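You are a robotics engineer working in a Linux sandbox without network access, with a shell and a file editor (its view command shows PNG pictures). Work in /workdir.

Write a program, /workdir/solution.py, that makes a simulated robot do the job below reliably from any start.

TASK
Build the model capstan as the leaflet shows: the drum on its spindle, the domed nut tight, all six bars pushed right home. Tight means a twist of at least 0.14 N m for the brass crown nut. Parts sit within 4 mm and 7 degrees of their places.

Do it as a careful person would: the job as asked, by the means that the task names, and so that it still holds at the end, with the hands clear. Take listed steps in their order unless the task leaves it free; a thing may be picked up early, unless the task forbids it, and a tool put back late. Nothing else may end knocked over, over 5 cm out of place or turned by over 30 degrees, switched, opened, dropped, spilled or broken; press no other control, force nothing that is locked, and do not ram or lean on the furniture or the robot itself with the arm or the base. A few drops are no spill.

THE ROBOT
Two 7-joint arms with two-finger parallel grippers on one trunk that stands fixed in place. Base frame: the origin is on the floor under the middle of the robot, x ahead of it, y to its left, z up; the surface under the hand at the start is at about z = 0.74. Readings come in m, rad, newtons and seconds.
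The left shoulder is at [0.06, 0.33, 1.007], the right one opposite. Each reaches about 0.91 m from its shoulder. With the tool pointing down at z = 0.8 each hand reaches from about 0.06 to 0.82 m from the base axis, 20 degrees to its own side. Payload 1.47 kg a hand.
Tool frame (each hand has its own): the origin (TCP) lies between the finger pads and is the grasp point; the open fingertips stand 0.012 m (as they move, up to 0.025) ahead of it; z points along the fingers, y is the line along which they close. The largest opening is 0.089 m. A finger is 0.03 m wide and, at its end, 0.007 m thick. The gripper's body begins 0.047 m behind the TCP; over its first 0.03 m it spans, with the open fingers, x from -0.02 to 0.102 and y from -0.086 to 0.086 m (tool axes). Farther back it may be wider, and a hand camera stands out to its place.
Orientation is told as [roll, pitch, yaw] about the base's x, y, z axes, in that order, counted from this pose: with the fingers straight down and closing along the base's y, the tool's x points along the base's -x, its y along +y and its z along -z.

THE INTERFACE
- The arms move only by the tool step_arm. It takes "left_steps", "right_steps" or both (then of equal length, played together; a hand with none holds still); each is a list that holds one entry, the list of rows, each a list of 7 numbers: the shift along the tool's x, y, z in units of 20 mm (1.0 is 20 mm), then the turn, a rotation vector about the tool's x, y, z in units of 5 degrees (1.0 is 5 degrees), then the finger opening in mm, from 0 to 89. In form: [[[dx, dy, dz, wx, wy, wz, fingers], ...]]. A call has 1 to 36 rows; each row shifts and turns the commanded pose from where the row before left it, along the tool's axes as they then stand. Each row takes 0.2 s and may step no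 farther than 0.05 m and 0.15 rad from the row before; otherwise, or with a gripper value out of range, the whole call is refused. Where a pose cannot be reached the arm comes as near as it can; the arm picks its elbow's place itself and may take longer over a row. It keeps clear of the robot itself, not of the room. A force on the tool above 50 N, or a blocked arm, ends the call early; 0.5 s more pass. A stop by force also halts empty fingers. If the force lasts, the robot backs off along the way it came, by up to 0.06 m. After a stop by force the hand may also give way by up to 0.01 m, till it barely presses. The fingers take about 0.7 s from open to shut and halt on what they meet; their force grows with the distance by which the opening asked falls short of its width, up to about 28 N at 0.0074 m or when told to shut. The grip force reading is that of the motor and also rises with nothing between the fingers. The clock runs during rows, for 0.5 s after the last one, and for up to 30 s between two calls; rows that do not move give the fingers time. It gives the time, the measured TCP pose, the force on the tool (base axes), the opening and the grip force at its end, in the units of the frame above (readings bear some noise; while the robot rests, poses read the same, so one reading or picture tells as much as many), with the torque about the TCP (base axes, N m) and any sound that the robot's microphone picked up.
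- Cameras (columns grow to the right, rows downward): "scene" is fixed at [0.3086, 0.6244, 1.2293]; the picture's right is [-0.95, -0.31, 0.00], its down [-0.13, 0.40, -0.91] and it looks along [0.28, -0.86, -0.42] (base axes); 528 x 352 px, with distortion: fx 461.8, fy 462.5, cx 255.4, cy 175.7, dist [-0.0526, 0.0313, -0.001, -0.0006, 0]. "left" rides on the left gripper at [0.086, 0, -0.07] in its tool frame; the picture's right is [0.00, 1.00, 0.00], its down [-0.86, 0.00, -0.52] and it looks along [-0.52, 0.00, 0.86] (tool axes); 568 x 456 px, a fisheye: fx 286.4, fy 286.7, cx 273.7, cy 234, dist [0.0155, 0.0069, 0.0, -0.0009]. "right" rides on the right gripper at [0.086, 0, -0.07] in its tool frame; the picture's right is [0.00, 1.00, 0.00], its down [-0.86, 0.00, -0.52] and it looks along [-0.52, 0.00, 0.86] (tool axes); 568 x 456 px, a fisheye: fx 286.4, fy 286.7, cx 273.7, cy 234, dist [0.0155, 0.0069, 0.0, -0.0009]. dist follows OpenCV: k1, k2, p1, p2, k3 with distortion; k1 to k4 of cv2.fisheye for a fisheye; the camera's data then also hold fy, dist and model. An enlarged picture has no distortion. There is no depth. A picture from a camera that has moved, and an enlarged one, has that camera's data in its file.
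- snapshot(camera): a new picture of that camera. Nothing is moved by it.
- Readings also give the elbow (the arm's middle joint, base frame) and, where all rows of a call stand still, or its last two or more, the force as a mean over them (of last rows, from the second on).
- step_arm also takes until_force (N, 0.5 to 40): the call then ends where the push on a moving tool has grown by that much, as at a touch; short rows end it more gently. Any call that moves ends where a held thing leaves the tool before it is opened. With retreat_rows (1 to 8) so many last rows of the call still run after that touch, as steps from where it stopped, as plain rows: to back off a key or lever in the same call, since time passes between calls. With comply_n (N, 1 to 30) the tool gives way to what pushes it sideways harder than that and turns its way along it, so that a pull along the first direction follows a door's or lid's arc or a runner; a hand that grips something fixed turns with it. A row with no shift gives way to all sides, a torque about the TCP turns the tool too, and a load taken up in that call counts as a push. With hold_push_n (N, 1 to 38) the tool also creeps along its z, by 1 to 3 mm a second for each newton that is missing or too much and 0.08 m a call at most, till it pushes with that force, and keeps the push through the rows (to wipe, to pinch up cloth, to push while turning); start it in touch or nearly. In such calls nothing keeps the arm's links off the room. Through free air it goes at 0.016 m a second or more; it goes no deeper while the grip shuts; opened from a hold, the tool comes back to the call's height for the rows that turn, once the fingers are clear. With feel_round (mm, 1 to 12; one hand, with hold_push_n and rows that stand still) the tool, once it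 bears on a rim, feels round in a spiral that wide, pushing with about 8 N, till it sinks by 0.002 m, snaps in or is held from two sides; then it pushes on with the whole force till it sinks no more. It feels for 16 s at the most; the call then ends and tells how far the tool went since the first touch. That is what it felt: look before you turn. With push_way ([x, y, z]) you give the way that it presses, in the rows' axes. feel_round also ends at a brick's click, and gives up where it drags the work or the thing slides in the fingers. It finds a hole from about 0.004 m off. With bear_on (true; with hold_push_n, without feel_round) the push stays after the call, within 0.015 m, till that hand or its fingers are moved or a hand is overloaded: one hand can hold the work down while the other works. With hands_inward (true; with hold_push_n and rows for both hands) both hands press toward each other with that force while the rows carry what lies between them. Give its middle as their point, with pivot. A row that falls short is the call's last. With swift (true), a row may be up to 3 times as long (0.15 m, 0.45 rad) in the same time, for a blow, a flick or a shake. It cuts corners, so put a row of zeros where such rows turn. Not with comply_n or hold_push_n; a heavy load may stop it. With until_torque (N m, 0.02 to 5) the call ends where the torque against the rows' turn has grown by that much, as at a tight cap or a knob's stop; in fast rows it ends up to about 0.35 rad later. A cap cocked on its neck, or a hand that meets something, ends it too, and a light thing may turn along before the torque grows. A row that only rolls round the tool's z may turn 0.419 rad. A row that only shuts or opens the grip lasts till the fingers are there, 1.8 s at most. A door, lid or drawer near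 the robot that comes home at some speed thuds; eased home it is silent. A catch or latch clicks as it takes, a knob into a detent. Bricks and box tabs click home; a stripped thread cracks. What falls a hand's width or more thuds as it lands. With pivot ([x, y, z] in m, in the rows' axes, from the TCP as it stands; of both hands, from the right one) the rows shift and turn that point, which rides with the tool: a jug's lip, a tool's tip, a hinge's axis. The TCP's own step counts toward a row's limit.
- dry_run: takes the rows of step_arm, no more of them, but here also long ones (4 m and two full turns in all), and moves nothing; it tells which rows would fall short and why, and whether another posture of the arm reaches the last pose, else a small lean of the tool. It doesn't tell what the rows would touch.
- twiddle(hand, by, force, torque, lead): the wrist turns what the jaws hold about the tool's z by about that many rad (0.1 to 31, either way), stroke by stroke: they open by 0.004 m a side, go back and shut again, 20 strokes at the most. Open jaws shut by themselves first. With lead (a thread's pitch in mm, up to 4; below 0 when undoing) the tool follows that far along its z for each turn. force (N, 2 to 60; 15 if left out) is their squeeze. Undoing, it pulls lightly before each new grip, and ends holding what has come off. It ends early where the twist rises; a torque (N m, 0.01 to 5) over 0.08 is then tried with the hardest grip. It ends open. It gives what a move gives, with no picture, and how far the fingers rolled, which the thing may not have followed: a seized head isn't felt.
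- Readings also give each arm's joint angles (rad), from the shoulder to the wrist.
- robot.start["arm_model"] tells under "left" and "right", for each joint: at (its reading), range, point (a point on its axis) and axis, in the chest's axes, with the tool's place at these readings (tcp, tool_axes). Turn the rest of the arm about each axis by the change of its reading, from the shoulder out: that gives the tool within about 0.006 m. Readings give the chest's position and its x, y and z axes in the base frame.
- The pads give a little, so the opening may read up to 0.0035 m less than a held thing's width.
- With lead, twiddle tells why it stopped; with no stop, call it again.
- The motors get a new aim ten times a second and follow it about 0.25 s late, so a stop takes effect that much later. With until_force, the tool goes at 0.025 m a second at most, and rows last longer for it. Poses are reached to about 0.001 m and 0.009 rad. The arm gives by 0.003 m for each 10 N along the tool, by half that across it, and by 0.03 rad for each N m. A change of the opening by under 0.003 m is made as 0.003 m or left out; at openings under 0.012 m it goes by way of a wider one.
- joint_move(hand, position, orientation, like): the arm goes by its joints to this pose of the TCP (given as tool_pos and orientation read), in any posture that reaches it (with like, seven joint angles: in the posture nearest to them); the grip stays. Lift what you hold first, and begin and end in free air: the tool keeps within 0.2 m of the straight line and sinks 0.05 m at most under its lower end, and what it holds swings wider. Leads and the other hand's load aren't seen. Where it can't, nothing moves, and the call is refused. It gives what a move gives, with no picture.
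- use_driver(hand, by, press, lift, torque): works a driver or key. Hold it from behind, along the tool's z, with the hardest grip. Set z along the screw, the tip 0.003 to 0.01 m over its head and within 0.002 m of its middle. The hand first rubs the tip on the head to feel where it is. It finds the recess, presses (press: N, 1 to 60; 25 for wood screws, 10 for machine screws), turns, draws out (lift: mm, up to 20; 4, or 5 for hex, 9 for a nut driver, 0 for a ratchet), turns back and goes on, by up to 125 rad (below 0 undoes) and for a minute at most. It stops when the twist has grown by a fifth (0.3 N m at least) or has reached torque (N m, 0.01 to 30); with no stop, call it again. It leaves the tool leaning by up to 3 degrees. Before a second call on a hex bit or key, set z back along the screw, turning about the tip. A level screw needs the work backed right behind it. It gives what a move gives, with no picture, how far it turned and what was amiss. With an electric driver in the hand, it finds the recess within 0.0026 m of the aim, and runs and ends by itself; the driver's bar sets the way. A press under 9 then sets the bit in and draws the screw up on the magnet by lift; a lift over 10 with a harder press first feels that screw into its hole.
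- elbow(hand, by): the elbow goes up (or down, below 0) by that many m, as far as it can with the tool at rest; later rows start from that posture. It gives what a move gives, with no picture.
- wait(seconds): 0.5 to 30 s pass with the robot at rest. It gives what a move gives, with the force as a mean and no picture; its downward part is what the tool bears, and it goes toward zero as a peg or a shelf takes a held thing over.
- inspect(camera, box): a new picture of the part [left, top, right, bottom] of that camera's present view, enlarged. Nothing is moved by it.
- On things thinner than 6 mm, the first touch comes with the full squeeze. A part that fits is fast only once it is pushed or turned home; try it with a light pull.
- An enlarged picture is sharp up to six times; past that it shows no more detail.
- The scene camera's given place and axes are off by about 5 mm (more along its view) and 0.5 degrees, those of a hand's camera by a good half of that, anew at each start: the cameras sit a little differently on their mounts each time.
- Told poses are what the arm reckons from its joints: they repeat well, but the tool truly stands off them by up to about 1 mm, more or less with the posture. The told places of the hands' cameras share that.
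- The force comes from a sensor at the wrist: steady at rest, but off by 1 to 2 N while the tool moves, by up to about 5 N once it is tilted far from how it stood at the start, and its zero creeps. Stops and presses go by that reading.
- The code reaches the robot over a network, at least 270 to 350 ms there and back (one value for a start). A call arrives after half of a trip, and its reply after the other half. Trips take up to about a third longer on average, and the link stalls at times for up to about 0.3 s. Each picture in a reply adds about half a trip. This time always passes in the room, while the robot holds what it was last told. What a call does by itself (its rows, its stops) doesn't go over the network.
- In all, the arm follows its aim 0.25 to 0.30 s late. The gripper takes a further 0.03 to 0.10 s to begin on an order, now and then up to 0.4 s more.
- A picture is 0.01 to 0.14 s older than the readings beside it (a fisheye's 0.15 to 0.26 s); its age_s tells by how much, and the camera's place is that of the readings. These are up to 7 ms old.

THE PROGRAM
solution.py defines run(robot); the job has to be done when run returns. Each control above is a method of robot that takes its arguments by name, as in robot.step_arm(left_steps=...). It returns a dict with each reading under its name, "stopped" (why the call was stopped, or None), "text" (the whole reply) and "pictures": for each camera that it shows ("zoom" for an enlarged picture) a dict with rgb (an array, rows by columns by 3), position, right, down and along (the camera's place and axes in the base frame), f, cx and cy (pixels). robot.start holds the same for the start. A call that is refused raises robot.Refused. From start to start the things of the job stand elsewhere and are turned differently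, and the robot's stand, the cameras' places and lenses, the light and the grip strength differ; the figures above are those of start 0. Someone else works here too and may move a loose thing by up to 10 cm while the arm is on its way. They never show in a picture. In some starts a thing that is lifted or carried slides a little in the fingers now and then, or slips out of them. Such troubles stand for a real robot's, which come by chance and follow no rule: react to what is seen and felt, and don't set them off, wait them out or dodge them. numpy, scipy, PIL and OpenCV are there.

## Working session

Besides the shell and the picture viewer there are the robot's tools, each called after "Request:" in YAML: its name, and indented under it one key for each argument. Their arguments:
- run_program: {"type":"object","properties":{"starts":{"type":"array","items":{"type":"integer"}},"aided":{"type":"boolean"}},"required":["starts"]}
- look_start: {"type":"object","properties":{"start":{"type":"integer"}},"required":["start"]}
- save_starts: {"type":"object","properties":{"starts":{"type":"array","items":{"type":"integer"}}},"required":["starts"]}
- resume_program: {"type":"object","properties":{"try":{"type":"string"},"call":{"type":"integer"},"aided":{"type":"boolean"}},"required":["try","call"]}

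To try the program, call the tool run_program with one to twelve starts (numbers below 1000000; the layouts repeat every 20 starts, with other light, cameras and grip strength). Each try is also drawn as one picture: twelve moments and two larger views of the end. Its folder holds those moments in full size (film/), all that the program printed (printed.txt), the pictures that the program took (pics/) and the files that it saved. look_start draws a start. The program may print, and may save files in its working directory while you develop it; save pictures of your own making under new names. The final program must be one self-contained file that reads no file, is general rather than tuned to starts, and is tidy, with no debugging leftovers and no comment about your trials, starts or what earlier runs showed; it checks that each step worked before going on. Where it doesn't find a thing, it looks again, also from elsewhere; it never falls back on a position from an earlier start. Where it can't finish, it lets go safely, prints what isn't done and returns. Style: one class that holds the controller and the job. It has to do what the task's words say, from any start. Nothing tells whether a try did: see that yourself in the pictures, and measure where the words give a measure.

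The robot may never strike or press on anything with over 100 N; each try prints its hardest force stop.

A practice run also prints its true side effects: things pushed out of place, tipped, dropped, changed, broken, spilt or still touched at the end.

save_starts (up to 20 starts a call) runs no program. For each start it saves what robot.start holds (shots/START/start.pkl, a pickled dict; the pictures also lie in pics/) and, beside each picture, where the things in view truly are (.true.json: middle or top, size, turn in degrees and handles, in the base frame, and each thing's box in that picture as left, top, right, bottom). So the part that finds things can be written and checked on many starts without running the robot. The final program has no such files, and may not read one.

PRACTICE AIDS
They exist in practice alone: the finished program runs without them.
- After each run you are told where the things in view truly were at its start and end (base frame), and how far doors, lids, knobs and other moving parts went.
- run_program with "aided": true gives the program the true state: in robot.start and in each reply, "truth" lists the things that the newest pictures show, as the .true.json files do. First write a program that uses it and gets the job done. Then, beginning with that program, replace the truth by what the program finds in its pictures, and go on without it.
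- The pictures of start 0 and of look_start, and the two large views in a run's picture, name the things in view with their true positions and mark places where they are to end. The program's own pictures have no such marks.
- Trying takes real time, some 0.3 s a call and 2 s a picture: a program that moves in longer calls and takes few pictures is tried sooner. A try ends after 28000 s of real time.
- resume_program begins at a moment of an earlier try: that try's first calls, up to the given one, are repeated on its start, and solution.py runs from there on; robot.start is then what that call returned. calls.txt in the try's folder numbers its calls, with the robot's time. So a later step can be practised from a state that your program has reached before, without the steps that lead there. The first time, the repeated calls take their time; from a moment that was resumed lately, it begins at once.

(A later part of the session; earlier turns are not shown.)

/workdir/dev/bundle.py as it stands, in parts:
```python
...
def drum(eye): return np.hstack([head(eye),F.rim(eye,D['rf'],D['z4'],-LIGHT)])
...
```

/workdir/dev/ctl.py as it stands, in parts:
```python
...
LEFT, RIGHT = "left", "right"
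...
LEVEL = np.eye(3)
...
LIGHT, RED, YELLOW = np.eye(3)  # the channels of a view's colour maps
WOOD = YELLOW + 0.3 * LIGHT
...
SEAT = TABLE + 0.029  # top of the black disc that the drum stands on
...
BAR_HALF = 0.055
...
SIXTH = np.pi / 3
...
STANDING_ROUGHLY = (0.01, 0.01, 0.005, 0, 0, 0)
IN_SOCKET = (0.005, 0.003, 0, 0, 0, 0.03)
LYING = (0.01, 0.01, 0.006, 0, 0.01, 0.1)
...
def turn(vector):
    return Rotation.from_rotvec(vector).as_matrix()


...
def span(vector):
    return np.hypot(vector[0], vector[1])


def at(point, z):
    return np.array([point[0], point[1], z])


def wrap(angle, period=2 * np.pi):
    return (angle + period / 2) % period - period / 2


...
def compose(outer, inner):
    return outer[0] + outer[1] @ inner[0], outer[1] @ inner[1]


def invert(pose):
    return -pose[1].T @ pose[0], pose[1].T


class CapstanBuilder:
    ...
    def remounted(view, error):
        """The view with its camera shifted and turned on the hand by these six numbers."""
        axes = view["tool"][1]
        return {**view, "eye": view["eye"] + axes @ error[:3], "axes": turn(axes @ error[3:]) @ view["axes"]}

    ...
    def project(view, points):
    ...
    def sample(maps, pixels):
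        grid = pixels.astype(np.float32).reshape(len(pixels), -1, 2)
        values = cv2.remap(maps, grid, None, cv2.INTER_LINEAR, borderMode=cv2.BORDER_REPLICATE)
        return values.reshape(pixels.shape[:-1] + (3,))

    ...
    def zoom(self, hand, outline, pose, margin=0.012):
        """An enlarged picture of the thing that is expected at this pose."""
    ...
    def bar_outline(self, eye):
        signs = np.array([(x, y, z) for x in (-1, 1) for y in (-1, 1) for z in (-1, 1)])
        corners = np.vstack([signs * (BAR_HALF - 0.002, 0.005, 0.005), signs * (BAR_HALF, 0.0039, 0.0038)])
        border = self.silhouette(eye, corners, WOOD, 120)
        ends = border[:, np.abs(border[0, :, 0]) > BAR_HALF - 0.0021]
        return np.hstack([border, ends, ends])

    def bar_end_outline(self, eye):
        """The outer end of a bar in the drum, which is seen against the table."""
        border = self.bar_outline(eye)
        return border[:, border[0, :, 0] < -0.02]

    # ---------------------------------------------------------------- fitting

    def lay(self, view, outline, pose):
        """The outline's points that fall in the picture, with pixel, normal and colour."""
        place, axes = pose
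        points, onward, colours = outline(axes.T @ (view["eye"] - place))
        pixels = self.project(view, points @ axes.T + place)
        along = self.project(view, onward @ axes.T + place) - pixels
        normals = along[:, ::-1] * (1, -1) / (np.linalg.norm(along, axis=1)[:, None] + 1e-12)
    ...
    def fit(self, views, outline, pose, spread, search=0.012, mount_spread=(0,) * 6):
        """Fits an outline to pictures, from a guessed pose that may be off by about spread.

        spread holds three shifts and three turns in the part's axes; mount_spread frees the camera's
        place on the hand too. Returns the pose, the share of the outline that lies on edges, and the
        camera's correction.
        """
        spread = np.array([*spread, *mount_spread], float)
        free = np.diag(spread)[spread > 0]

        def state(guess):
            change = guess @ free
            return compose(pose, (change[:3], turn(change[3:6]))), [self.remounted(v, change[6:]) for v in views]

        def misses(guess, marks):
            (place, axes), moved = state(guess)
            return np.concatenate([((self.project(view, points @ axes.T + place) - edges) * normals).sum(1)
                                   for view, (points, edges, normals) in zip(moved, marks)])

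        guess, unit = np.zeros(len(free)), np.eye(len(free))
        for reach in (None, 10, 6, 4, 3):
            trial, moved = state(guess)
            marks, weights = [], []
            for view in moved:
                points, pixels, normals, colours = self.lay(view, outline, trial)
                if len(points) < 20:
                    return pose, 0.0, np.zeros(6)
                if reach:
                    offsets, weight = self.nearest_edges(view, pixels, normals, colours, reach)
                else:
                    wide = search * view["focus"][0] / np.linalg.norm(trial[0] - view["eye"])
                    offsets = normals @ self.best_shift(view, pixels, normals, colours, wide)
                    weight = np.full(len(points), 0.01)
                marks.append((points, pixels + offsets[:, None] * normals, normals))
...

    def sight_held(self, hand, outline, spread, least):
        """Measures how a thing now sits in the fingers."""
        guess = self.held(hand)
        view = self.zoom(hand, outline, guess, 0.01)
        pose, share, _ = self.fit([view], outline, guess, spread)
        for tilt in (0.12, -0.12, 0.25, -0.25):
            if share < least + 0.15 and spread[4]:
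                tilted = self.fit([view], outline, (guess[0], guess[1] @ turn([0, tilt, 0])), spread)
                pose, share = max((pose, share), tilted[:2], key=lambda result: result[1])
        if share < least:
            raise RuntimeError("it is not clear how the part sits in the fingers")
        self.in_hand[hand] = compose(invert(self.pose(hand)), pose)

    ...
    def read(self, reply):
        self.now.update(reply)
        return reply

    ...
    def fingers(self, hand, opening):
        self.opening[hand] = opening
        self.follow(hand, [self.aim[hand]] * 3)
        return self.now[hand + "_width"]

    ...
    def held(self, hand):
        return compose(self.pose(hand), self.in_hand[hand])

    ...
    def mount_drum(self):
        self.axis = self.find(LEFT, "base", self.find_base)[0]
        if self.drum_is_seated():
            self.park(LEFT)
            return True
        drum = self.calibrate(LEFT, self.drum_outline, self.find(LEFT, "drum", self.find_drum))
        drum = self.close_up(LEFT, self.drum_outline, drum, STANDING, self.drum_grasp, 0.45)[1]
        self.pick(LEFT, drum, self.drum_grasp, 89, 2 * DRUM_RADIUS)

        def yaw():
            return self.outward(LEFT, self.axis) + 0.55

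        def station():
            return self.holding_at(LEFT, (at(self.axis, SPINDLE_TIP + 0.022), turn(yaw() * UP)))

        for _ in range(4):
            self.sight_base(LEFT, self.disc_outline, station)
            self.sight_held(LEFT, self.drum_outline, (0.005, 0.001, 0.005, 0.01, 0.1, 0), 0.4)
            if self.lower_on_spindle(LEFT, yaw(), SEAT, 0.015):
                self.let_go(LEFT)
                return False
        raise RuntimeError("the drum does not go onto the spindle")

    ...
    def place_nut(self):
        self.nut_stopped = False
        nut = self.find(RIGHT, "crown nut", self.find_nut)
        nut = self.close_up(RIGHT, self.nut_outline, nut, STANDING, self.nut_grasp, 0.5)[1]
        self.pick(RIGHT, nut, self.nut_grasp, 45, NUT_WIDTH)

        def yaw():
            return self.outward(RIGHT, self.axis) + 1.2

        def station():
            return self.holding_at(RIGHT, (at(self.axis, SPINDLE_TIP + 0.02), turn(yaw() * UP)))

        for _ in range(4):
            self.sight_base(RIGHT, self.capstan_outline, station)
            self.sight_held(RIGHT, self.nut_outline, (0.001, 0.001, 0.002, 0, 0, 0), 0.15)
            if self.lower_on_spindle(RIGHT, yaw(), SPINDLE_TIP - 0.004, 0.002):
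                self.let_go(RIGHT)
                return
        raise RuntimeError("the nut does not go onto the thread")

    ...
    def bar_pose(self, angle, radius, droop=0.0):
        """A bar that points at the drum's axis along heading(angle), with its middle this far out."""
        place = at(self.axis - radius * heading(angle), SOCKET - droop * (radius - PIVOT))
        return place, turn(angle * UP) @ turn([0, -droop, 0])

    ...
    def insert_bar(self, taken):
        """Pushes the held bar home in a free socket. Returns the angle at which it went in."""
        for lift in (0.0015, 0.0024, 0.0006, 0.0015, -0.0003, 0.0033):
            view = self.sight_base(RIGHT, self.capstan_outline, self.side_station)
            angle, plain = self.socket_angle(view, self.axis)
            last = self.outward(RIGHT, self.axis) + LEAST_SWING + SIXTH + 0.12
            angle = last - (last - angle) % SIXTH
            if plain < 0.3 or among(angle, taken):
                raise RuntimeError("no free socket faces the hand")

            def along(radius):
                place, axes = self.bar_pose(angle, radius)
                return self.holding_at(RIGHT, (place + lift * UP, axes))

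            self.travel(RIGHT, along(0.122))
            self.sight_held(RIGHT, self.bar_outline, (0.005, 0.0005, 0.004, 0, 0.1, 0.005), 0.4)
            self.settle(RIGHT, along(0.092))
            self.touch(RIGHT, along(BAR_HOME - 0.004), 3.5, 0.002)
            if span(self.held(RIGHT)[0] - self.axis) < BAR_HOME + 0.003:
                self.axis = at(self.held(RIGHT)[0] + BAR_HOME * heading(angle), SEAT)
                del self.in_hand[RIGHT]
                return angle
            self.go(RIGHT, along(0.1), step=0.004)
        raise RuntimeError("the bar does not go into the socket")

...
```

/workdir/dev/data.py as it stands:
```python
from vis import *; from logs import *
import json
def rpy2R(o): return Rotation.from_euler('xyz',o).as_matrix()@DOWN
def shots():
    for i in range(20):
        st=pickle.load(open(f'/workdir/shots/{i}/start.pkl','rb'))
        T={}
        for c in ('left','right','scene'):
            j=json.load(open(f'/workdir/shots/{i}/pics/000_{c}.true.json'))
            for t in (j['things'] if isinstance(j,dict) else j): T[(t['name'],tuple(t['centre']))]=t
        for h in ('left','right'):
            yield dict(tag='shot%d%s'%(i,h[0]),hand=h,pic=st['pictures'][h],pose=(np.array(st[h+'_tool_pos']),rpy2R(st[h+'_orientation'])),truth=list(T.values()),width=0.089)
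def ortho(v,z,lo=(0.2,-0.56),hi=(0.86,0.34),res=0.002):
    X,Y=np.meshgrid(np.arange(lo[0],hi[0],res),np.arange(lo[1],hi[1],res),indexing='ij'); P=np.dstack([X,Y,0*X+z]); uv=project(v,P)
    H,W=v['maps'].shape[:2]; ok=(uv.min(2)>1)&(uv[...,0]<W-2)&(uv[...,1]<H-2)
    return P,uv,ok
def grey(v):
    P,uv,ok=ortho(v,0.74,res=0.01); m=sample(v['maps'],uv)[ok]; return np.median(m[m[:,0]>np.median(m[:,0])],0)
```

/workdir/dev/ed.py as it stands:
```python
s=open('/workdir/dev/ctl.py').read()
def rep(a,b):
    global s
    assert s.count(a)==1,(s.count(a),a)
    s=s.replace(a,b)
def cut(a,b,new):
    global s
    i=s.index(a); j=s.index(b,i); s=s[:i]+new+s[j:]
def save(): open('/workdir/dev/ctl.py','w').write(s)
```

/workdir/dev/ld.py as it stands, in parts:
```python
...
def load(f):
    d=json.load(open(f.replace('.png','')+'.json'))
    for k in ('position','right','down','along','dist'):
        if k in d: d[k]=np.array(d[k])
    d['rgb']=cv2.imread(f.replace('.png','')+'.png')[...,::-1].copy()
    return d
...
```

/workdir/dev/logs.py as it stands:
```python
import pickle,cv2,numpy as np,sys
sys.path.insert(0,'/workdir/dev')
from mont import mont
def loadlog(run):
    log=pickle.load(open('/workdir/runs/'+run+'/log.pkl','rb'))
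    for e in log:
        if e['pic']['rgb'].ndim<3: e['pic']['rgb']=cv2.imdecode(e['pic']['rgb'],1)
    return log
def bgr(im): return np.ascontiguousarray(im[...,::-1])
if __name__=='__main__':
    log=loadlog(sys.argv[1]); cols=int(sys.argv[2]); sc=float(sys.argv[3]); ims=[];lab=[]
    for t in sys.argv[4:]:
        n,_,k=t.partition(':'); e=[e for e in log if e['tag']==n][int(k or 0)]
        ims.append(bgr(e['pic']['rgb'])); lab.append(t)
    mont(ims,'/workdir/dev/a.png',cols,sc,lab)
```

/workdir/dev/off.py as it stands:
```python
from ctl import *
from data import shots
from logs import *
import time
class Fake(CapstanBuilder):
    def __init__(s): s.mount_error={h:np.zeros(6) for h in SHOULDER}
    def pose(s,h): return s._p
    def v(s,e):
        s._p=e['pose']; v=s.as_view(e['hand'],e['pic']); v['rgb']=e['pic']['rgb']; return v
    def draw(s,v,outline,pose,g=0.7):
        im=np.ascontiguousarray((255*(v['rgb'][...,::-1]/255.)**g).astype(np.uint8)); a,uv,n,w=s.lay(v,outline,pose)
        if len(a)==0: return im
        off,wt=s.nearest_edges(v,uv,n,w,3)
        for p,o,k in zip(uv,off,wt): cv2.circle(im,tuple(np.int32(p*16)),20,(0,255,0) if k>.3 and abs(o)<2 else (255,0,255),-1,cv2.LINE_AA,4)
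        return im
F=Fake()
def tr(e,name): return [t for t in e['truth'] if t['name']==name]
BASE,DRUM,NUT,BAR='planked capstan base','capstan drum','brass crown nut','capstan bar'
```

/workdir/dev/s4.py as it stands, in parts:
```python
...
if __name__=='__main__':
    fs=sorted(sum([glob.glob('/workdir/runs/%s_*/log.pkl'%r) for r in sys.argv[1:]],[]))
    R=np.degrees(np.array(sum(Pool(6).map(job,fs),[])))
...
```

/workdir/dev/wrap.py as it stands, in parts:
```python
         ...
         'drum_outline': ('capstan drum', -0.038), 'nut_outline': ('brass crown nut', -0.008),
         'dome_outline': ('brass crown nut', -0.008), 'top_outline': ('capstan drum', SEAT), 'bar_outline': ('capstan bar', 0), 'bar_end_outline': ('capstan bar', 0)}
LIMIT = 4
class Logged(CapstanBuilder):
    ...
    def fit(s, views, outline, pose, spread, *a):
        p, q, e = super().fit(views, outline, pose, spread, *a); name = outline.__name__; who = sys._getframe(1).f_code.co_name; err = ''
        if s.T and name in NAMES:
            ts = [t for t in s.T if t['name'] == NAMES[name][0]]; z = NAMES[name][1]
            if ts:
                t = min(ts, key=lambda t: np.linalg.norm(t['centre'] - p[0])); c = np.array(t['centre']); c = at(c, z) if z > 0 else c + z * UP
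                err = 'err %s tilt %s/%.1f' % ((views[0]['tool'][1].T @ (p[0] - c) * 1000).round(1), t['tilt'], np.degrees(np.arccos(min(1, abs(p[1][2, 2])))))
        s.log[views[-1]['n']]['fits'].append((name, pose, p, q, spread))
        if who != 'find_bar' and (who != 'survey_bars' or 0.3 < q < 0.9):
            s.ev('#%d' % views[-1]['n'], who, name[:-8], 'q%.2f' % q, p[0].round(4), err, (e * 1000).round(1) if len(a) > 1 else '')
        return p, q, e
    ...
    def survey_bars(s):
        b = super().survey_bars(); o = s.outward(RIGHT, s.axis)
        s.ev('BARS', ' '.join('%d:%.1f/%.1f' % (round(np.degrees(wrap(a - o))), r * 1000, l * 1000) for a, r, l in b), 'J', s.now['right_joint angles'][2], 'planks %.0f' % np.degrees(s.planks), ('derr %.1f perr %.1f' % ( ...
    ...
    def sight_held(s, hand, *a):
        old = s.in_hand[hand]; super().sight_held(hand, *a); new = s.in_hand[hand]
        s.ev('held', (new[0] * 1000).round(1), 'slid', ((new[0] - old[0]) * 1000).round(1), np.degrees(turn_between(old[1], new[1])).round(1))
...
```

```bash
cd /workdir/dev; cat > h3.py <<'E'
from off import *
import pickle
S=pickle.load(open('held.pkl','rb')); R=np.load('h2.npy')
print(S[0]['pic']['rgb'].shape)
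for i,e in enumerate(S):
    g=e['fits'][0][1]; f=max(e['fits'],key=lambda f:f[3]); t=min(tr(e,BAR),key=lambda t:np.linalg.norm(t['centre']-f[2][0]))
    d=g[1].T@(np.array(t['centre'])-g[0])*1000; gt=np.degrees(np.arcsin(g[1][2,0]))
    r=R[i,0]; bad=(abs(r[:,2]-0.7)>2)|(abs(r[:,3])>2.2)
    if np.linalg.norm(d[[0,2]]-(0,-0.5))>2.2 or abs(t['tilt']-abs(gt))>1.6 or bad[0] or bad[2]:
        print(e['id'],'true-guess',d.round(1),'tilt true',t['tilt'],'guess %.1f'%gt,'| v0',r[0].round(1),'v2',r[2].round(1), 'tool z', compose(invert(e['pose']),(np.array(t['centre']),LEVEL))[0].round(4))
E
python h3.py
```

```text
(568, 568, 3)
('018_start13', 60) true-guess [-2.5  0.3  1.8] tilt true 1 guess -0.2 | v0 [ 0.7  2.6  0.5 -0.8] v2 [ 0.7  2.6  0.4 -0.6] tool z [0.0025 0.0003 0.0128]
('018_start14', 60) true-guess [ 1.4 -0.  -2.5] tilt true 0 guess -0.1 | v0 [ 0.8 -1.2  0.6  0.5] v2 [ 0.9 -1.2  0.5  0.5] tool z [-0.0011 -0.0001  0.0157]
('018_start7', 88) true-guess [-2.   0.5  0.5] tilt true 0 guess -0.2 | v0 [0.6 2.  2.1 1.9] v2 [0.7 1.9 2.2 2.1] tool z [0.0019 0.0005 0.0142]
('018_start7', 90) true-guess [-2.6  1.4 -2.8] tilt true 2 guess -0.4 | v0 [ 0.7  2.   2.  -1.3] v2 [ 0.7  2.   2.  -1.3] tool z [0.0024 0.0007 0.0148]
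('018_start7', 92) true-guess [-1.3  2.  -1.5] tilt true 2 guess -0.1 | v0 [ 0.6  1.4  1.6 -1.8] v2 [ 0.6  1.4  1.5 -1.7] tool z [0.0016 0.0011 0.0146]
('018_start7', 99) true-guess [-2.7  0.7  1.4] tilt true 0 guess -0.1 | v0 [0.6 2.3 1.6 1.5] v2 [0.6 2.3 1.5 1.6] tool z [0.0029 0.0007 0.0137]
('018_start7', 101) true-guess [-2.   1.7 -5. ] tilt true 2 guess -0.0 | v0 [ 0.6  1.3  3.1 -1.5] v2 [ 0.9  0.   1.8 -0.3] tool z [0.0026 0.0007 0.0172]
('019_start10', 61) true-guess [-2.  -0.1  0.6] tilt true 1 guess -0.5 | v0 [0.6 1.8 1.1 0.4] v2 [0.7 1.8 1.1 0.7] tool z [ 0.0019 -0.0001  0.0145]
('019_start11', 58) true-guess [ 1.1  0.6 -2.4] tilt true 1 guess -0.4 | v0 [ 0.8 -1.   1.  -0.7] v2 [ 0.8 -1.   0.8 -0.4] tool z [-0.0008  0.0001  0.0168]
('019_start11', 75) true-guess [ 1.5 -0.6 -2.3] tilt true 1 guess -0.1 | v0 [ 0.8 -1.   2.3 -0.9] v2 [ 0.8 -1.   2.2 -0.9] tool z [-0.0002 -0.0005  0.0159]
('019_start12', 86) true-guess [-0.1 -1.2 -2.7] tilt true 1 guess -0.3 | v0 [ 0.9 -0.4  2.4 -0.6] v2 [ 0.9 -0.4  2.2 -0.5] tool z [-0.0007 -0.0009  0.0158]
('019_start15', 73) true-guess [-0.8 -0.3  1.7] tilt true 1 guess 0.2 | v0 [ 0.8 -0.9  0.5 -0.6] v2 [ 0.8 -1.   0.5 -0.8] tool z [ 0.001  -0.0003  0.0127]
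('019_start15', 80) true-guess [-0.6  0.3  1.5] tilt true 1 guess -0.4 | v0 [ 0.6 -0.3  2.9  0.9] v2 [ 0.7 -0.3  2.8  1. ] tool z [0.0007 0.0003 0.0136]
('019_start17', 64) true-guess [-1.9  0.2  1.3] tilt true 1 guess 0.2 | v0 [ 0.7 -0.2  3.1  0.6] v2 [0.6 1.5 2.5 1. ] tool z [0.002  0.0002 0.0135]
('019_start17', 82) true-guess [-2.6  0.5  1.8] tilt true 0 guess 0.1 | v0 [0.7 2.  2.2 2.5] v2 [0.9 0.3 1.4 0.8] tool z [0.003  0.0005 0.0128]
('019_start19', 64) true-guess [-0.  -0.  -2.8] tilt true 1 guess 0.5 | v0 [ 0.7 -0.1  2.1 -0.2] v2 [ 0.7 -0.1  1.9 -0.4] tool z [-0.0001 -0.0003  0.0153]
('019_start19', 98) true-guess [-0.8  0.4  0.1] tilt true 1 guess 0.1 | v0 [0.6 1.2 3.2 0.5] v2 [0.6 1.1 3.1 0.8] tool z [0.0009 0.0004 0.0149]
('019_start3', 50) true-guess [-0.5 -0.3 -2.8] tilt true 0 guess 0.0 | v0 [ 0.8 -0.1  2.   0.1] v2 [ 0.8 -0.1  1.8  0.3] tool z [0.0001 0.0001 0.0171]
('019_start3', 73) true-guess [-0.6  0.5 -3. ] tilt true 0 guess -0.2 | v0 [0.8 0.2 2.  0.4] v2 [0.8 0.2 1.8 0.7] tool z [0.0006 0.0006 0.016 ]
('019_start4', 69) true-guess [ 0.4  0.4 -3.3] tilt true 0 guess -0.0 | v0 [ 0.9 -0.9  1.6  0.5] v2 [ 0.9 -0.9  1.5  0.6] tool z [-0.0006  0.0004  0.0182]
('019_start5', 69) true-guess [-2.2 -0.1  1.1] tilt true 1 guess -0.3 | v0 [ 0.6  1.3  1.6 -0.1] v2 [0.6 1.2 1.6 0. ] tool z [ 0.0022 -0.0001  0.014 ]
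('019_start5', 76) true-guess [-2.  -0.3  1.1] tilt true 1 guess 0.0 | v0 [ 0.6  0.9  1.3 -0.2] v2 [ 0.7  0.9  1.2 -0.1] tool z [ 0.0025 -0.0003  0.0139]
('019_start6', 40) true-guess [2.1 0.3 0.6] tilt true 1 guess -0.1 | v0 [ 0.8 -1.9  0.8 -0.2] v2 [ 0.8 -1.9  0.7 -0.1] tool z [-0.0028  0.0003  0.0142]
('019_start6', 46) true-guess [ 2.9 -0.3  0.5] tilt true 1 guess -0.2 | v0 [ 0.8 -2.5  0.2 -0.5] v2 [ 0.8 -2.4  0.1 -0.4] tool z [-0.0026 -0.0003  0.0136]
('019_start6', 52) true-guess [ 2.2 -0.7  1.3] tilt true 1 guess 0.2 | v0 [ 0.8 -2.3  0.1 -0.2] v2 [ 0.8 -2.3  0.  -0.3] tool z [-0.0019 -0.0007  0.0143]
('019_start6', 59) true-guess [ 2.4 -0.6  0.7] tilt true 0 guess 0.3 | v0 [ 0.8 -3.   0.2  0.1] v2 [ 0.8 -3.   0.2  0.1] tool z [-0.0026 -0.0006  0.0139]
('019_start6', 66) true-guess [2.1 0.1 0.5] tilt true 1 guess 0.2 | v0 [ 0.8 -1.8 -0.2 -0.4] v2 [ 0.8 -1.8 -0.3 -0.5] tool z [-0.0019  0.0001  0.0147]
('019_start8', 72) true-guess [-1.8 -0.   0.8] tilt true 1 guess -0.2 | v0 [ 0.8 -0.2  0.9 -0.8] v2 [ 0.8 -0.2  0.8 -0.7] tool z [ 0.0019 -0.      0.0142]
('020_start123', 72) true-guess [-3.2 -0.2 -0.4] tilt true 0 guess -0.1 | v0 [0.7 2.8 4.1 2.2] v2 [0.7 2.7 4.  2.5] tool z [ 0.0033 -0.0002  0.0148]
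('020_start123', 74) true-guess [-2.6  0.8 -4.3] tilt true 2 guess -0.2 | v0 [ 0.7  2.1  4.9 -1.6] v2 [ 0.7  2.   4.9 -1.3] tool z [ 0.0031 -0.      0.0149]
('020_start123', 76) true-guess [-2.5  0.8 -4.6] tilt true 2 guess -0.1 | v0 [ 0.7  2.3  4.8 -1.9] v2 [ 0.7  2.3  4.7 -1.7] tool z [0.0034 0.0002 0.0146]
('020_start123', 78) true-guess [-2.   1.1 -5. ] tilt true 2 guess -0.2 | v0 [ 0.7  2.4  4.7 -2. ] v2 [ 0.7  2.4  4.6 -1.8] tool z [0.003  0.0003 0.0148]
('020_start123', 80) true-guess [-2.3  0.6 -4.8] tilt true 2 guess 0.0 | v0 [ 0.7  2.1  4.8 -1.8] v2 [ 0.7  2.   4.8 -1.7] tool z [ 0.0029 -0.0002  0.0148]
('020_start123', 82) true-guess [-2.1  0.5 -4.9] tilt true 2 guess -0.3 | v0 [ 0.6  2.4  4.6 -1.9] v2 [ 0.7  2.3  4.5 -1.7] tool z [ 0.0029 -0.0002  0.0149]
('020_start124', 48) true-guess [ 2.5 -0.9  0.4] tilt true 1 guess 0.0 | v0 [ 0.7 -1.8  1.2 -0.5] v2 [ 0.8 -1.9  1.1 -0.8] tool z [-0.0021 -0.0009  0.0143]
('020_start134', 70) true-guess [-1.4 -0.3  1.3] tilt true 1 guess 0.4 | v0 [ 0.9 -0.5  1.6 -0.5] v2 [ 0.9 -0.5  1.5 -0.7] tool z [ 0.0014 -0.0003  0.0132]
('020_start134', 77) true-guess [-1.3  0.   1.5] tilt true 1 guess -0.4 | v0 [ 0.9 -0.7  0.9 -0.6] v2 [ 0.9 -0.7  0.8 -0.5] tool z [0.0016 0.     0.0136]
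('025_start121', 73) true-guess [-2.  -0.2  1.6] tilt true 1 guess 0.3 | v0 [0.8 2.1 2.3 0.7] v2 [0.8 2.1 2.2 0.9] tool z [ 0.0025 -0.0002  0.013 ]
('025_start125', 67) true-guess [-1.9 -0.2  1.9] tilt true 0 guess 0.1 | v0 [0.6 1.  1.  1.9] v2 [0.6 1.  0.9 2. ] tool z [ 0.0015 -0.0002  0.0129]
('025_start130', 64) true-guess [-1.1  0.8  2. ] tilt true 0 guess 0.0 | v0 [0.6 0.2 2.4 2.7] v2 [0.6 0.2 2.3 2.9] tool z [0.0013 0.0008 0.0125]
('025_start130', 78) true-guess [-0.5 -0.1  1.6] tilt true 0 guess -0.0 | v0 [ 0.7 -0.2  2.6  2.6] v2 [ 0.7 -0.1  2.3  2.7] tool z [ 0.0009 -0.0001  0.0135]
('025_start136', 54) true-guess [-0.2 -0.2 -2.9] tilt true 1 guess 0.2 | v0 [ 0.9  0.5  2.  -0.8] v2 [ 0.9  0.5  2.  -0.9] tool z [0.0011 0.0001 0.0161]
('028_start215', 3) true-guess [-1.7  0.7  1.2] tilt true 1 guess 0.1 | v0 [ 0.8 -0.3  1.5 -0.8] v2 [ 0.9 -0.3  1.4 -0.8] tool z [0.0017 0.0007 0.0138]
('028_start215', 5) true-guess [ 0.9  1.1 -2.6] tilt true 3 guess -0.1 | v0 [ 0.7 -0.8  4.  -1.7] v2 [ 0.8 -0.9  0.8 -0.2] tool z [0.0011 0.0013 0.0127]
('028_start215', 7) true-guess [ 0.5  1.1 -3.8] tilt true 3 guess 0.0 | v0 [ 0.7 -0.6  4.5 -2. ] v2 [ 0.8 -0.8  1.3 -0. ] tool z [0.0014 0.001  0.0134]
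('028_start215', 9) true-guess [ 0.9  0.5 -4.3] tilt true 4 guess -0.0 | v0 [ 0.8 -1.   4.4 -3.2] v2 [ 0.8 -1.1  1.8 -0.2] tool z [0.0012 0.0008 0.0133]
('028_start215', 11) true-guess [ 0.1  0.8 -5.3] tilt true 4 guess -0.0 | v0 [ 0.8 -0.1  4.8 -3.6] v2 [ 0.7 -0.1  4.8 -3.6] tool z [0.002  0.0008 0.0136]
('028_start215', 13) true-guess [ 0.3  1.2 -5.1] tilt true 4 guess -0.1 | v0 [ 0.7 -0.5  5.3 -3.5] v2 [ 0.8 -0.7  1.7 -0.1] tool z [0.0017 0.0016 0.0138]
```

```bash
cd /workdir/dev; python - <<'E'
from ed import *
rep('''        spread holds three shifts and three turns in the part's axes; mount_spread frees the camera's
        place on the hand too. Returns the pose, the share of the outline that lies on edges, and the
        camera's correction.
        """
        spread = np.array([*spread, *mount_spread], float)
''','''        An outline may be a tuple of pieces, which are sought separately. spread holds three shifts and
        three turns in the part's axes; mount_spread frees the camera's place on the hand too. Returns
        the pose, the share of the outline that lies on edges, and the camera's correction.
        """
        pieces = outline if isinstance(outline, tuple) else (outline,)
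        spread = np.array([*spread, *mount_spread], float)
''')
rep('''            return compose(pose, (change[:3], turn(change[3:6]))), [self.remounted(v, change[6:]) for v in views]
''','''            moved = [self.remounted(view, change[6:]) for view in views for _ in pieces]
            return compose(pose, (change[:3], turn(change[3:6]))), moved
''')
rep('''            for view in moved:
                points, pixels, normals, colours = self.lay(view, outline, trial)
''','''            for view, piece in zip(moved, pieces * len(views)):
                points, pixels, normals, colours = self.lay(view, piece, trial)
''')
save()
E
cat > h2.py <<'E'
from off import *
import glob,sys,ctl,pickle,os
from multiprocessing import Pool
cv2.setNumThreads(1)
S=pickle.load(open('held.pkl','rb'))
def outer(eye):
    b=F.bar_outline(eye); return b[:,b[0,:,0]<0]
def mk(col,extra):
    def outline(eye):
        b=F.bar_outline(eye); tip=b[0,:,0]>BAR_HALF-0.0021
        b[2,tip]=col
        return np.hstack([b[:,b[0,:,0]>0]]+[b[:,tip]]*extra)
    return outline
SP=(0.005,0.0005,0.004,0,0.1,0.005); SP2=(0.003,0.0005,0.002,0,0.05,0.005)
VARS=[((outer,mk(0.5*LIGHT-RED,1)),SP,0.008),((outer,mk(0.5*LIGHT-RED,1)),SP,0.012),((outer,mk(0.3*LIGHT-0.5*RED,1)),SP,0.012)]
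def job(i):
    e=S[i]; F.mount_error[RIGHT]=e['error']; v=F.v(e); rng=np.random.default_rng(i)
    f=max(e['fits'],key=lambda f:f[3]); t=min(tr(e,BAR),key=lambda t:np.linalg.norm(t['centre']-f[2][0])); R=[]
    g0=e['fits'][0][1]
    for k in range(2):
        g=g0 if k==0 else compose(g0,(rng.normal(size=3)*(0.003,0,0.002),turn([0,rng.normal()*0.07,0])))
        row=[]
        for o,sp,se in VARS:
            p,q,_=F.fit([v],o,g,sp,se); d=(p[0]-t['centre'])*1000
            row.append([q,p[1][:,0]@d,d[2],np.degrees(abs(np.arcsin(p[1][2,0])))-t['tilt']])
        R.append(row)
    return R
if __name__=='__main__':
    print(len(S)); R=np.array(Pool(2).map(job,range(len(S)))); np.save('h2.npy',R)
    for name,sl in (('orig',slice(0,1)),('pert',slice(1,3))):
        for j,vv in enumerate(VARS):
            r=R[:,sl,j].reshape(-1,4); bad=(abs(r[:,2]-0.9)>2)|(abs(r[:,3])>2.2)
            print(name,j,'q %.2f p5 %.2f'%(r[:,0].mean(),np.percentile(r[:,0],5)),'good mean',r[~bad,1:].mean(0).round(2),'sd',r[~bad,1:].std(0).round(2),'bad',bad.sum(),'of',len(r),'q bad',np.sort(r[bad,0]).round(2)[-6:])
E
time python h2.py
```

```text
320
orig 0 q 0.81 p5 0.73 good mean [-0.3   1.04 -0.14] sd [0.74 0.55 0.51] bad 11 of 320 q bad [0.73 0.74 0.74 0.74 0.75 0.81]
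orig 1 q 0.81 p5 0.72 good mean [-0.28  1.05 -0.12] sd [0.78 0.56 0.53] bad 13 of 320 q bad [0.72 0.73 0.74 0.74 0.74 0.81]
orig 2 q 0.81 p5 0.72 good mean [-0.28  1.05 -0.12] sd [0.78 0.56 0.54] bad 13 of 320 q bad [0.72 0.73 0.74 0.74 0.74 0.81]
pert 0 q 0.81 p5 0.72 good mean [-0.28  1.06 -0.12] sd [0.77 0.55 0.53] bad 33 of 320 q bad [0.81 0.82 0.82 0.83 0.84 0.87]
pert 1 q 0.81 p5 0.73 good mean [-0.29  1.05 -0.11] sd [0.77 0.56 0.53] bad 19 of 320 q bad [0.81 0.81 0.82 0.83 0.84 0.87]
pert 2 q 0.81 p5 0.73 good mean [-0.29  1.05 -0.11] sd [0.77 0.56 0.53] bad 15 of 320 q bad [0.74 0.75 0.76 0.81 0.81 0.87]
real	0m57.279s
user	1m29.604s
sys	0m2.061s
```

```bash
cd /workdir/dev; cat > h4.py <<'E'
from h2 import *
R=np.load('h2.npy'); r=R[:,0,2]; bad=np.where((abs(r[:,2]-0.9)>2)|(abs(r[:,3])>2.2))[0]; ims=[]; seen=set()
for i in bad:
    e=S[i]; print(e['id'],r[i].round(1),e['joints'][2],(e['error'][:3]*1000).round(1))
    if e['id'][0] in seen: continue
    seen.add(e['id'][0]); F.mount_error[RIGHT]=e['error']; v=F.v(e); o,sp,se=VARS[2]
    p,q,_=F.fit([v],o,e['fits'][0][1],sp,se)
    ims.append(cv2.resize(F.draw(v,lambda eye:np.hstack([o[0](eye),o[1](eye)]),p)[:,200:368],None,fx=1.6,fy=1.6))
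cv2.imwrite('a.png',np.hstack(ims))
E
python h4.py
```

```text
Traceback (most recent call last):
  File "/workdir/dev/h4.py", line 4, in <module>
    e=S[i]; print(e['id'],r[i].round(1),e['joints'][2],(e['error'][:3]*1000).round(1))
                                        ~^^^^^^^^^^
KeyError: 'joints'
```

View /workdir/dev/a.png

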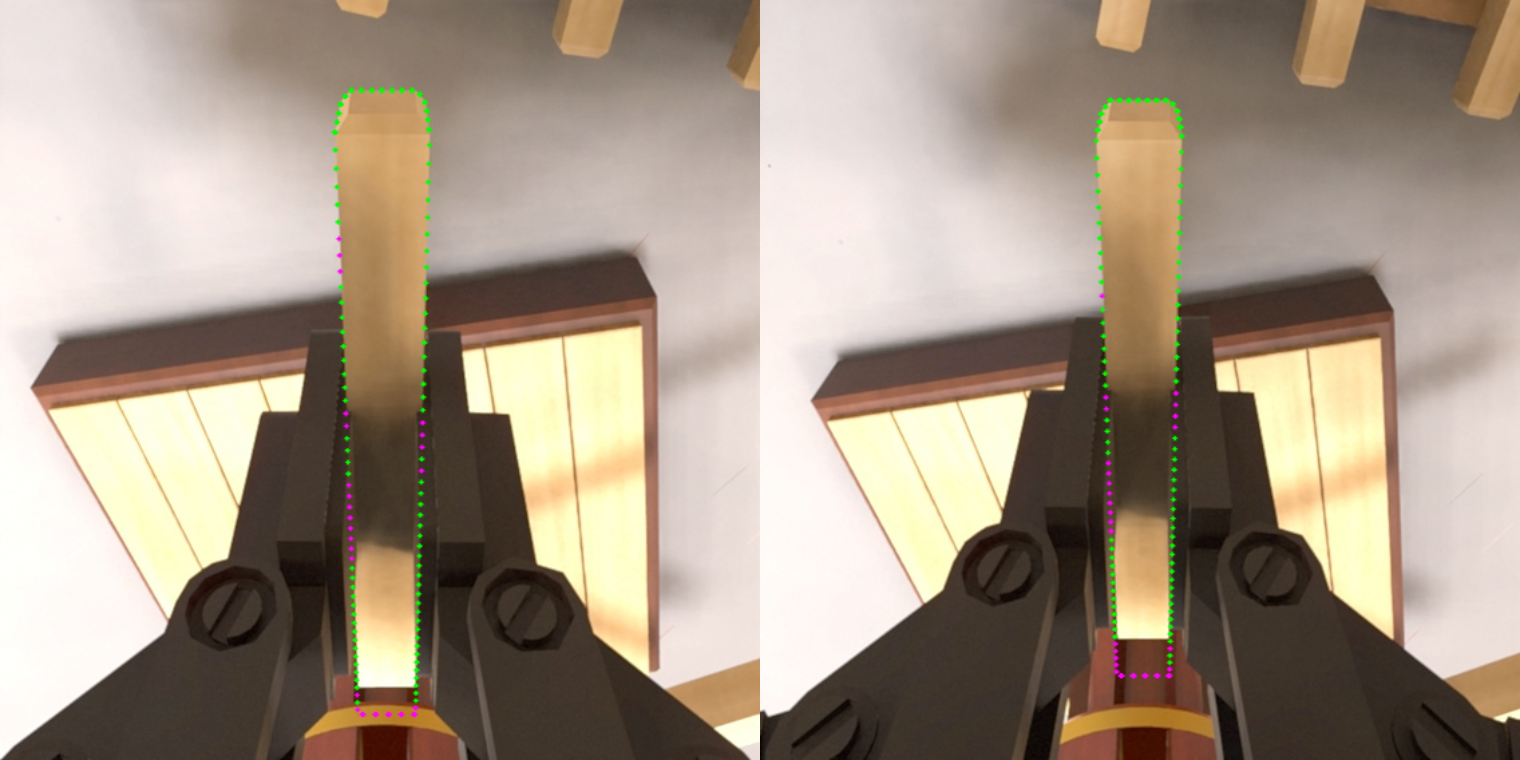

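```bash
cd /workdir/dev; sed -i "s/e\['joints'\]\[2\]/e.get('joints',[0,0,0])[2]/" h4.py; python h4.py
```

```text
('019_start3', 80) [0.7 1.8 2.2 2.7] 0 [ 2.7  0.  -4.6]
('019_start3', 82) [0.7 1.9 2.1 2.6] 0 [ 2.7  0.  -4.6]
('020_start123', 72) [0.7 2.7 4.  2.5] 0 [ 1.1 -1.   0.5]
('020_start123', 74) [ 0.7  2.   4.9 -1.3] 0 [ 1.1 -1.   0.5]
('020_start123', 76) [ 0.7  2.3  4.7 -1.7] 0 [ 1.1 -1.   0.5]
('020_start123', 78) [ 0.7  2.4  4.6 -1.7] 0 [ 1.1 -1.   0.5]
('020_start123', 80) [ 0.7  2.   4.7 -1.7] 0 [ 1.1 -1.   0.5]
('020_start123', 82) [ 0.7  2.3  4.5 -1.7] 0 [ 1.1 -1.   0.5]
('020_start136', 64) [0.8 2.7 1.4 2.6] 0 [-0.  -0.5  3. ]
('025_start130', 46) [0.7 0.2 2.8 2.4] -0.309 [ 1.2 -0.5 -0.3]
('025_start130', 64) [0.7 0.1 2.3 2.9] 0.264 [ 1.2 -0.5 -0.3]
('025_start130', 71) [0.7 0.1 2.5 2.9] 0.028 [ 1.2 -0.5 -0.3]
('025_start130', 78) [ 0.7 -0.1  2.3  2.7] -0.176 [ 1.2 -0.5 -0.3]
```

View /workdir/dev/a.png

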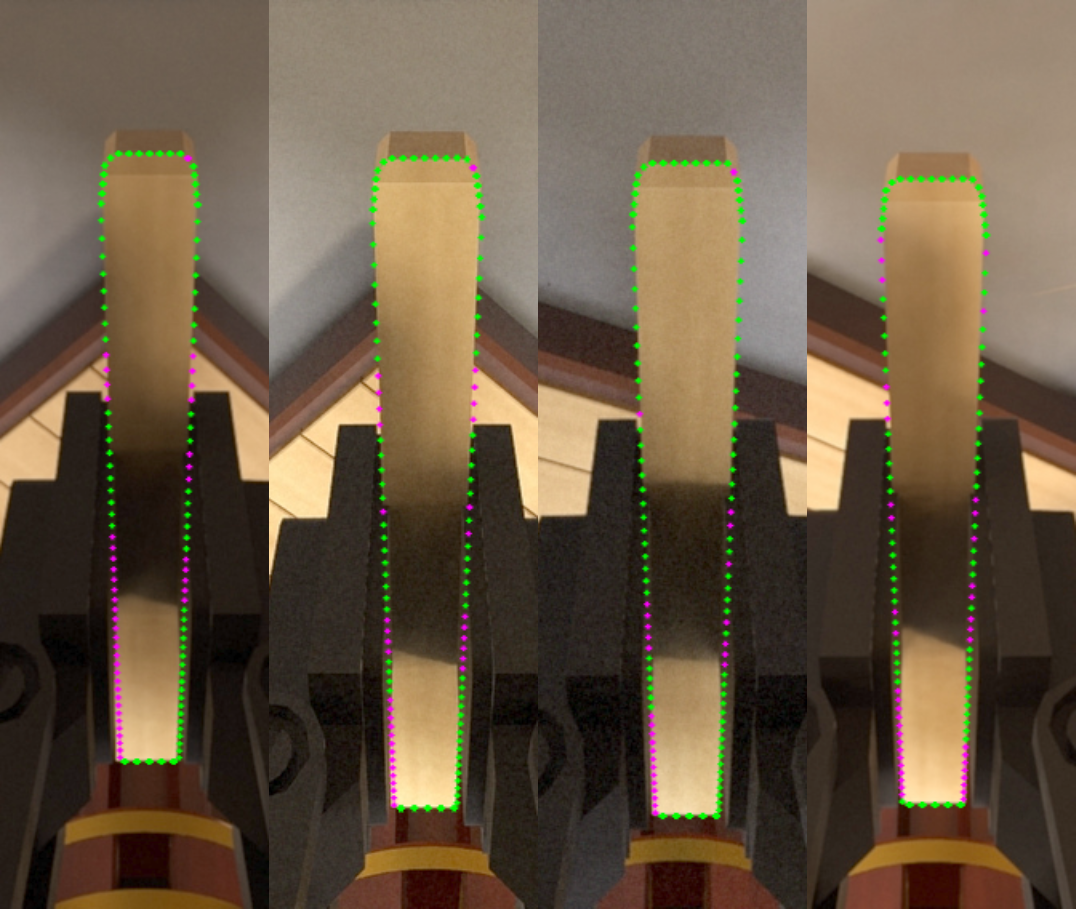

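```bash
cd /workdir/dev; cat > h5.py <<'E'
from h2 import *
R=np.load('h2.npy'); r=R[:,0,2]; good=np.where((abs(r[:,2]-0.9)<1.2)&(abs(r[:,3])<1.2))[0][::3]; out=[]
for i in good:
    e=S[i]; F.mount_error[RIGHT]=e['error']; v=F.v(e); o,sp,se=VARS[2]
    p,q,_=F.fit([v],o,e['fits'][0][1],sp,se); row=[]
    for x,z in ((-0.055,-0.0038),(-0.055,0.0038),(-0.053,0.005),(0.053,0.005)):
        px=F.project(v,p[0]+np.array([(x,y,z) for y in np.linspace(-0.003,0.003,7)])@p[1].T)
        s=np.sign(-x); row.append((F.sample(v['maps'],px+(0,4*s))-F.sample(v['maps'],px-(0,4*s))).mean(0))
    out.append(row)
out=np.array(out)
for k,n in enumerate(('foot','crease','chamfer','tip')): print(n,*[np.percentile(out[:,k],q,axis=0).round(2) for q in (2,10,50,90,98)])
E
python h5.py
```

```text
foot [-0.18  0.13  0.15] [-0.11  0.16  0.22] [0.17 0.19 0.3 ] [0.41 0.22 0.37] [0.5  0.23 0.41]
crease [-0.18 -0.05 -0.01] [-0.06 -0.02  0.03] [0.05 0.01 0.09] [0.27 0.03 0.16] [0.39 0.04 0.2 ]
chamfer [-0.15 -0.04 -0.08] [-0.11 -0.04 -0.06] [ 0.01 -0.02 -0.03] [ 0.09 -0.01 -0.01] [ 0.15 -0.    0.  ]
tip [ 1.73 -0.64 -0.11] [ 1.79 -0.59 -0.06] [ 1.9  -0.49 -0.02] [ 1.98 -0.41  0.02] [ 2.02 -0.39  0.04]
```

```bash
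cd /workdir/dev; python - <<'E'
from ed import *
cut('    def bar_end_outline(self, eye):','    # ---------------------------------------------------------------- fitting','''    def bar_end_outline(self, eye):
        """The outer half of a bar. Its end face may be as dark as the table, but it is redder."""
        border = self.bar_outline(eye)
        border[2, border[0, :, 0] < 0.001 - BAR_HALF] = 1.5 * RED + 0.5 * YELLOW
        return border[:, border[0, :, 0] < 0]

    def bar_tip_outline(self, eye):
        border = self.bar_outline(eye)
        return border[:, border[0, :, 0] > 0]

''')
save()
E
python - <<'E'
s=open('/workdir/dev/h2.py').read()
i=s.index('VARS=');j=s.index('\n',i)
s=s[:i]+"VARS=[((F.bar_end_outline,F.bar_tip_outline),SP,0.012),((F.bar_end_outline,mk(WOOD,1)),SP,0.012),((F.bar_end_outline,mk(0.3*LIGHT-0.5*RED,1)),SP,0.012)]"+s[j:]
open('/workdir/dev/h2.py','w').write(s)
E
time python h2.py; python h4.py
```

```text
320
orig 0 q 0.80 p5 0.72 good mean [-0.34  1.07 -0.1 ] sd [0.71 0.56 0.49] bad 13 of 320 q bad [0.79 0.79 0.79 0.81 0.83 0.84]
orig 1 q 0.82 p5 0.74 good mean [-0.34  1.07 -0.1 ] sd [0.71 0.56 0.49] bad 14 of 320 q bad [0.79 0.81 0.82 0.82 0.84 0.85]
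orig 2 q 0.82 p5 0.74 good mean [-0.33  0.95 -0.14] sd [0.72 0.54 0.48] bad 6 of 320 q bad [0.77 0.77 0.78 0.78 0.79 0.8 ]
pert 0 q 0.80 p5 0.72 good mean [-0.33  1.08 -0.11] sd [0.72 0.56 0.49] bad 22 of 320 q bad [0.82 0.82 0.83 0.83 0.84 0.85]
pert 1 q 0.82 p5 0.75 good mean [-0.33  1.08 -0.1 ] sd [0.72 0.57 0.49] bad 26 of 320 q bad [0.83 0.83 0.84 0.84 0.85 0.87]
pert 2 q 0.82 p5 0.74 good mean [-0.33  0.96 -0.13] sd [0.72 0.55 0.48] bad 9 of 320 q bad [0.78 0.79 0.8  0.81 0.82 0.87]
('020_start123', 72) [0.8 1.  3.3 0.6] 0 [ 1.1 -1.   0.5]
('020_start123', 74) [ 0.8  0.5  3.9 -0.6] 0 [ 1.1 -1.   0.5]
('020_start123', 76) [ 0.8  0.8  3.6 -0.2] 0 [ 1.1 -1.   0.5]
('020_start123', 78) [ 0.8  0.7  3.8 -0.3] 0 [ 1.1 -1.   0.5]
('020_start123', 80) [ 0.8  0.5  3.8 -0.3] 0 [ 1.1 -1.   0.5]
('020_start123', 82) [ 0.8  0.6  3.8 -0.4] 0 [ 1.1 -1.   0.5]
real	1m24.713s
user	1m40.453s
sys	0m2.448s
```

```bash
cd /workdir/dev; python - <<'E'
from ed import *
rep('''    def bar_tip_outline(self, eye):
        border = self.bar_outline(eye)
        return border[:, border[0, :, 0] > 0]
''','''    def bar_tip_outline(self, eye):
        """The inner half of the held bar, whose tip is seen against the drum."""
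        border = self.bar_outline(eye)
        tip = border[0, :, 0] > BAR_HALF - 0.0021
        border[2, tip] = 0.3 * LIGHT - 0.5 * RED
        return np.hstack([border[:, border[0, :, 0] > 0], border[:, tip]])
''')
rep('''    def sight_held(self, hand, outline, spread, least):
        """Measures how a thing now sits in the fingers."""
        guess = self.held(hand)
        view = self.zoom(hand, outline, guess, 0.01)
        pose, share, _ = self.fit([view], outline, guess, spread)
        for tilt in (0.12, -0.12, 0.25, -0.25):
            if share < least + 0.15 and spread[4]:
                tilted = self.fit([view], outline, (guess[0], guess[1] @ turn([0, tilt, 0])), spread)
''','''    def sight_held(self, hand, spread, least, *pieces):
        """Measures how a thing now sits in the fingers, by these pieces of its outline."""
        guess = self.held(hand)
        view = self.zoom(hand, lambda eye: np.hstack([piece(eye) for piece in pieces]), guess, 0.01)
        pose, share, _ = self.fit([view], pieces, guess, spread)
        for tilt in (0.12, -0.12, 0.25, -0.25):
            if share < least + 0.15 and spread[4]:
                tilted = self.fit([view], pieces, (guess[0], guess[1] @ turn([0, tilt, 0])), spread)
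''')
rep('self.sight_held(LEFT, self.drum_outline, (0.005, 0.001, 0.005, 0.01, 0.1, 0), 0.4)','self.sight_held(LEFT, (0.005, 0.001, 0.005, 0.01, 0.1, 0), 0.4, self.drum_outline)')
rep('self.sight_held(RIGHT, self.nut_outline, (0.001, 0.001, 0.002, 0, 0, 0), 0.15)','self.sight_held(RIGHT, (0.001, 0.001, 0.002, 0, 0, 0), 0.15, self.nut_outline)')
rep('self.sight_held(RIGHT, self.bar_outline, (0.005, 0.0005, 0.004, 0, 0.1, 0.005), 0.4)','self.sight_held(RIGHT, (0.005, 0.0005, 0.004, 0, 0.1, 0.005), 0.4, self.bar_end_outline, self.bar_tip_outline)')
rep('IN_SOCKET = (0.005, 0.003, 0, 0, 0, 0.03)','IN_SOCKET = (0.005, 0.003, 0, 0, 0, 0.2)')
save()
w=open('wrap.py').read()
w=w.replace("name = outline.__name__;","name = 'bar_outline' if isinstance(outline, tuple) and len(outline) > 1 else (outline[0] if isinstance(outline, tuple) else outline).__name__;")
open('wrap.py','w').write(w)
E
cat > s2.py <<'E'
from off import *
import glob,sys
from multiprocessing import Pool
cv2.setNumThreads(1)
F.sight_base=lambda *a:None
Q=[]
fit0=F.fit
def fit(*a):
    r=fit0(*a); Q.append(r); return r
F.fit=fit
def job(f):
    log=loadlog(f.split('/')[-2]); R=[]; F.planks=None; k=0
    for i,e in enumerate(log):
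        if e['tag']=='survey_bars' and e['truth'] and log[i-1]['fits'] and log[i-1]['fits'][-1][0]=='top_outline':
            F.mount_error['right']=e['error']; F.axis=at(log[i-1]['fits'][-1][2][0],SEAT); v=F.v(e); F.zoom=lambda *a:v; Q.clear()
            T=[t for t in tr(e,BAR) if t['centre'][2]>0.82]; k+=len(T)==6
            if k>2: break
            b=F.survey_bars(); d=tr(e,DRUM)[0]; on=[];offq=[];outs=[]
            for p,q,_ in Q:
                (on if any(np.linalg.norm(t['centre']-p[0])<0.01 for t in T) else offq).append(q)
            for a,o,l in b:
                t=min(T,key=lambda t:np.linalg.norm(t['centre']-F.bar_pose(a,0.066)[0])) if T else None
                if t: outs.append(o*1000-(span(np.array(t['centre'])-d['centre'])*1000-66))
            R.append((f.split('/')[-2],i,len(T),len(b),np.degrees(wrap(b[0][0]-np.radians(d['yaw']),SIXTH)) if b else 0,on,offq,outs))
    return R
if __name__=='__main__':
    fs=sorted(sum([glob.glob('/workdir/runs/%s_*/log.pkl'%r) for r in sys.argv[1:]],[]))
    R=sum(Pool(2).map(job,fs),[])
    print('miscount',[r[:4] for r in R if r[2]!=r[3]],len(R))
    for n in range(1,7):
        x=np.array([r[4] for r in R if r[2]==n]); print(n,len(x),'rms %.2f max %.1f mean %.2f'%(np.sqrt((x**2).mean()),abs(x).max(),x.mean()))
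    on=np.sort(sum([r[5] for r in R],[])); off=np.sort(sum([r[6] for r in R],[])); o=np.array(sum([r[7] for r in R],[]))
    print('on',on[:12].round(2),np.percentile(on,[5,20,50]).round(2),'off',off[-12:].round(2)); print('out err',o.mean().round(2),o.std().round(2),np.sort(o)[[0,1,2,-3,-2,-1]].round(1))
E
time python s2.py 019 020 025 027
```

```text
miscount [] 269
1 34 rms 2.91 max 7.6 mean 1.62
2 35 rms 1.83 max 4.6 mean 1.24
3 36 rms 1.19 max 3.0 mean 0.85
4 35 rms 1.09 max 2.4 mean 0.69
5 37 rms 1.03 max 2.2 mean 0.65
6 58 rms 0.50 max 1.4 mean 0.02
on [0.67 0.67 0.7  0.7  0.71 0.72 0.72 0.74 0.74 0.75 0.75 0.75] [0.8  0.87 0.96] off [0.25 0.25 0.26 0.26 0.26 0.26 0.27 0.27 0.27 0.27 0.27 0.27]
out err 0.72 0.63 [-1.4 -1.1 -1.   3.3  3.3  3.7]
real	0m31.467s
user	0m41.404s
sys	0m1.153s
```

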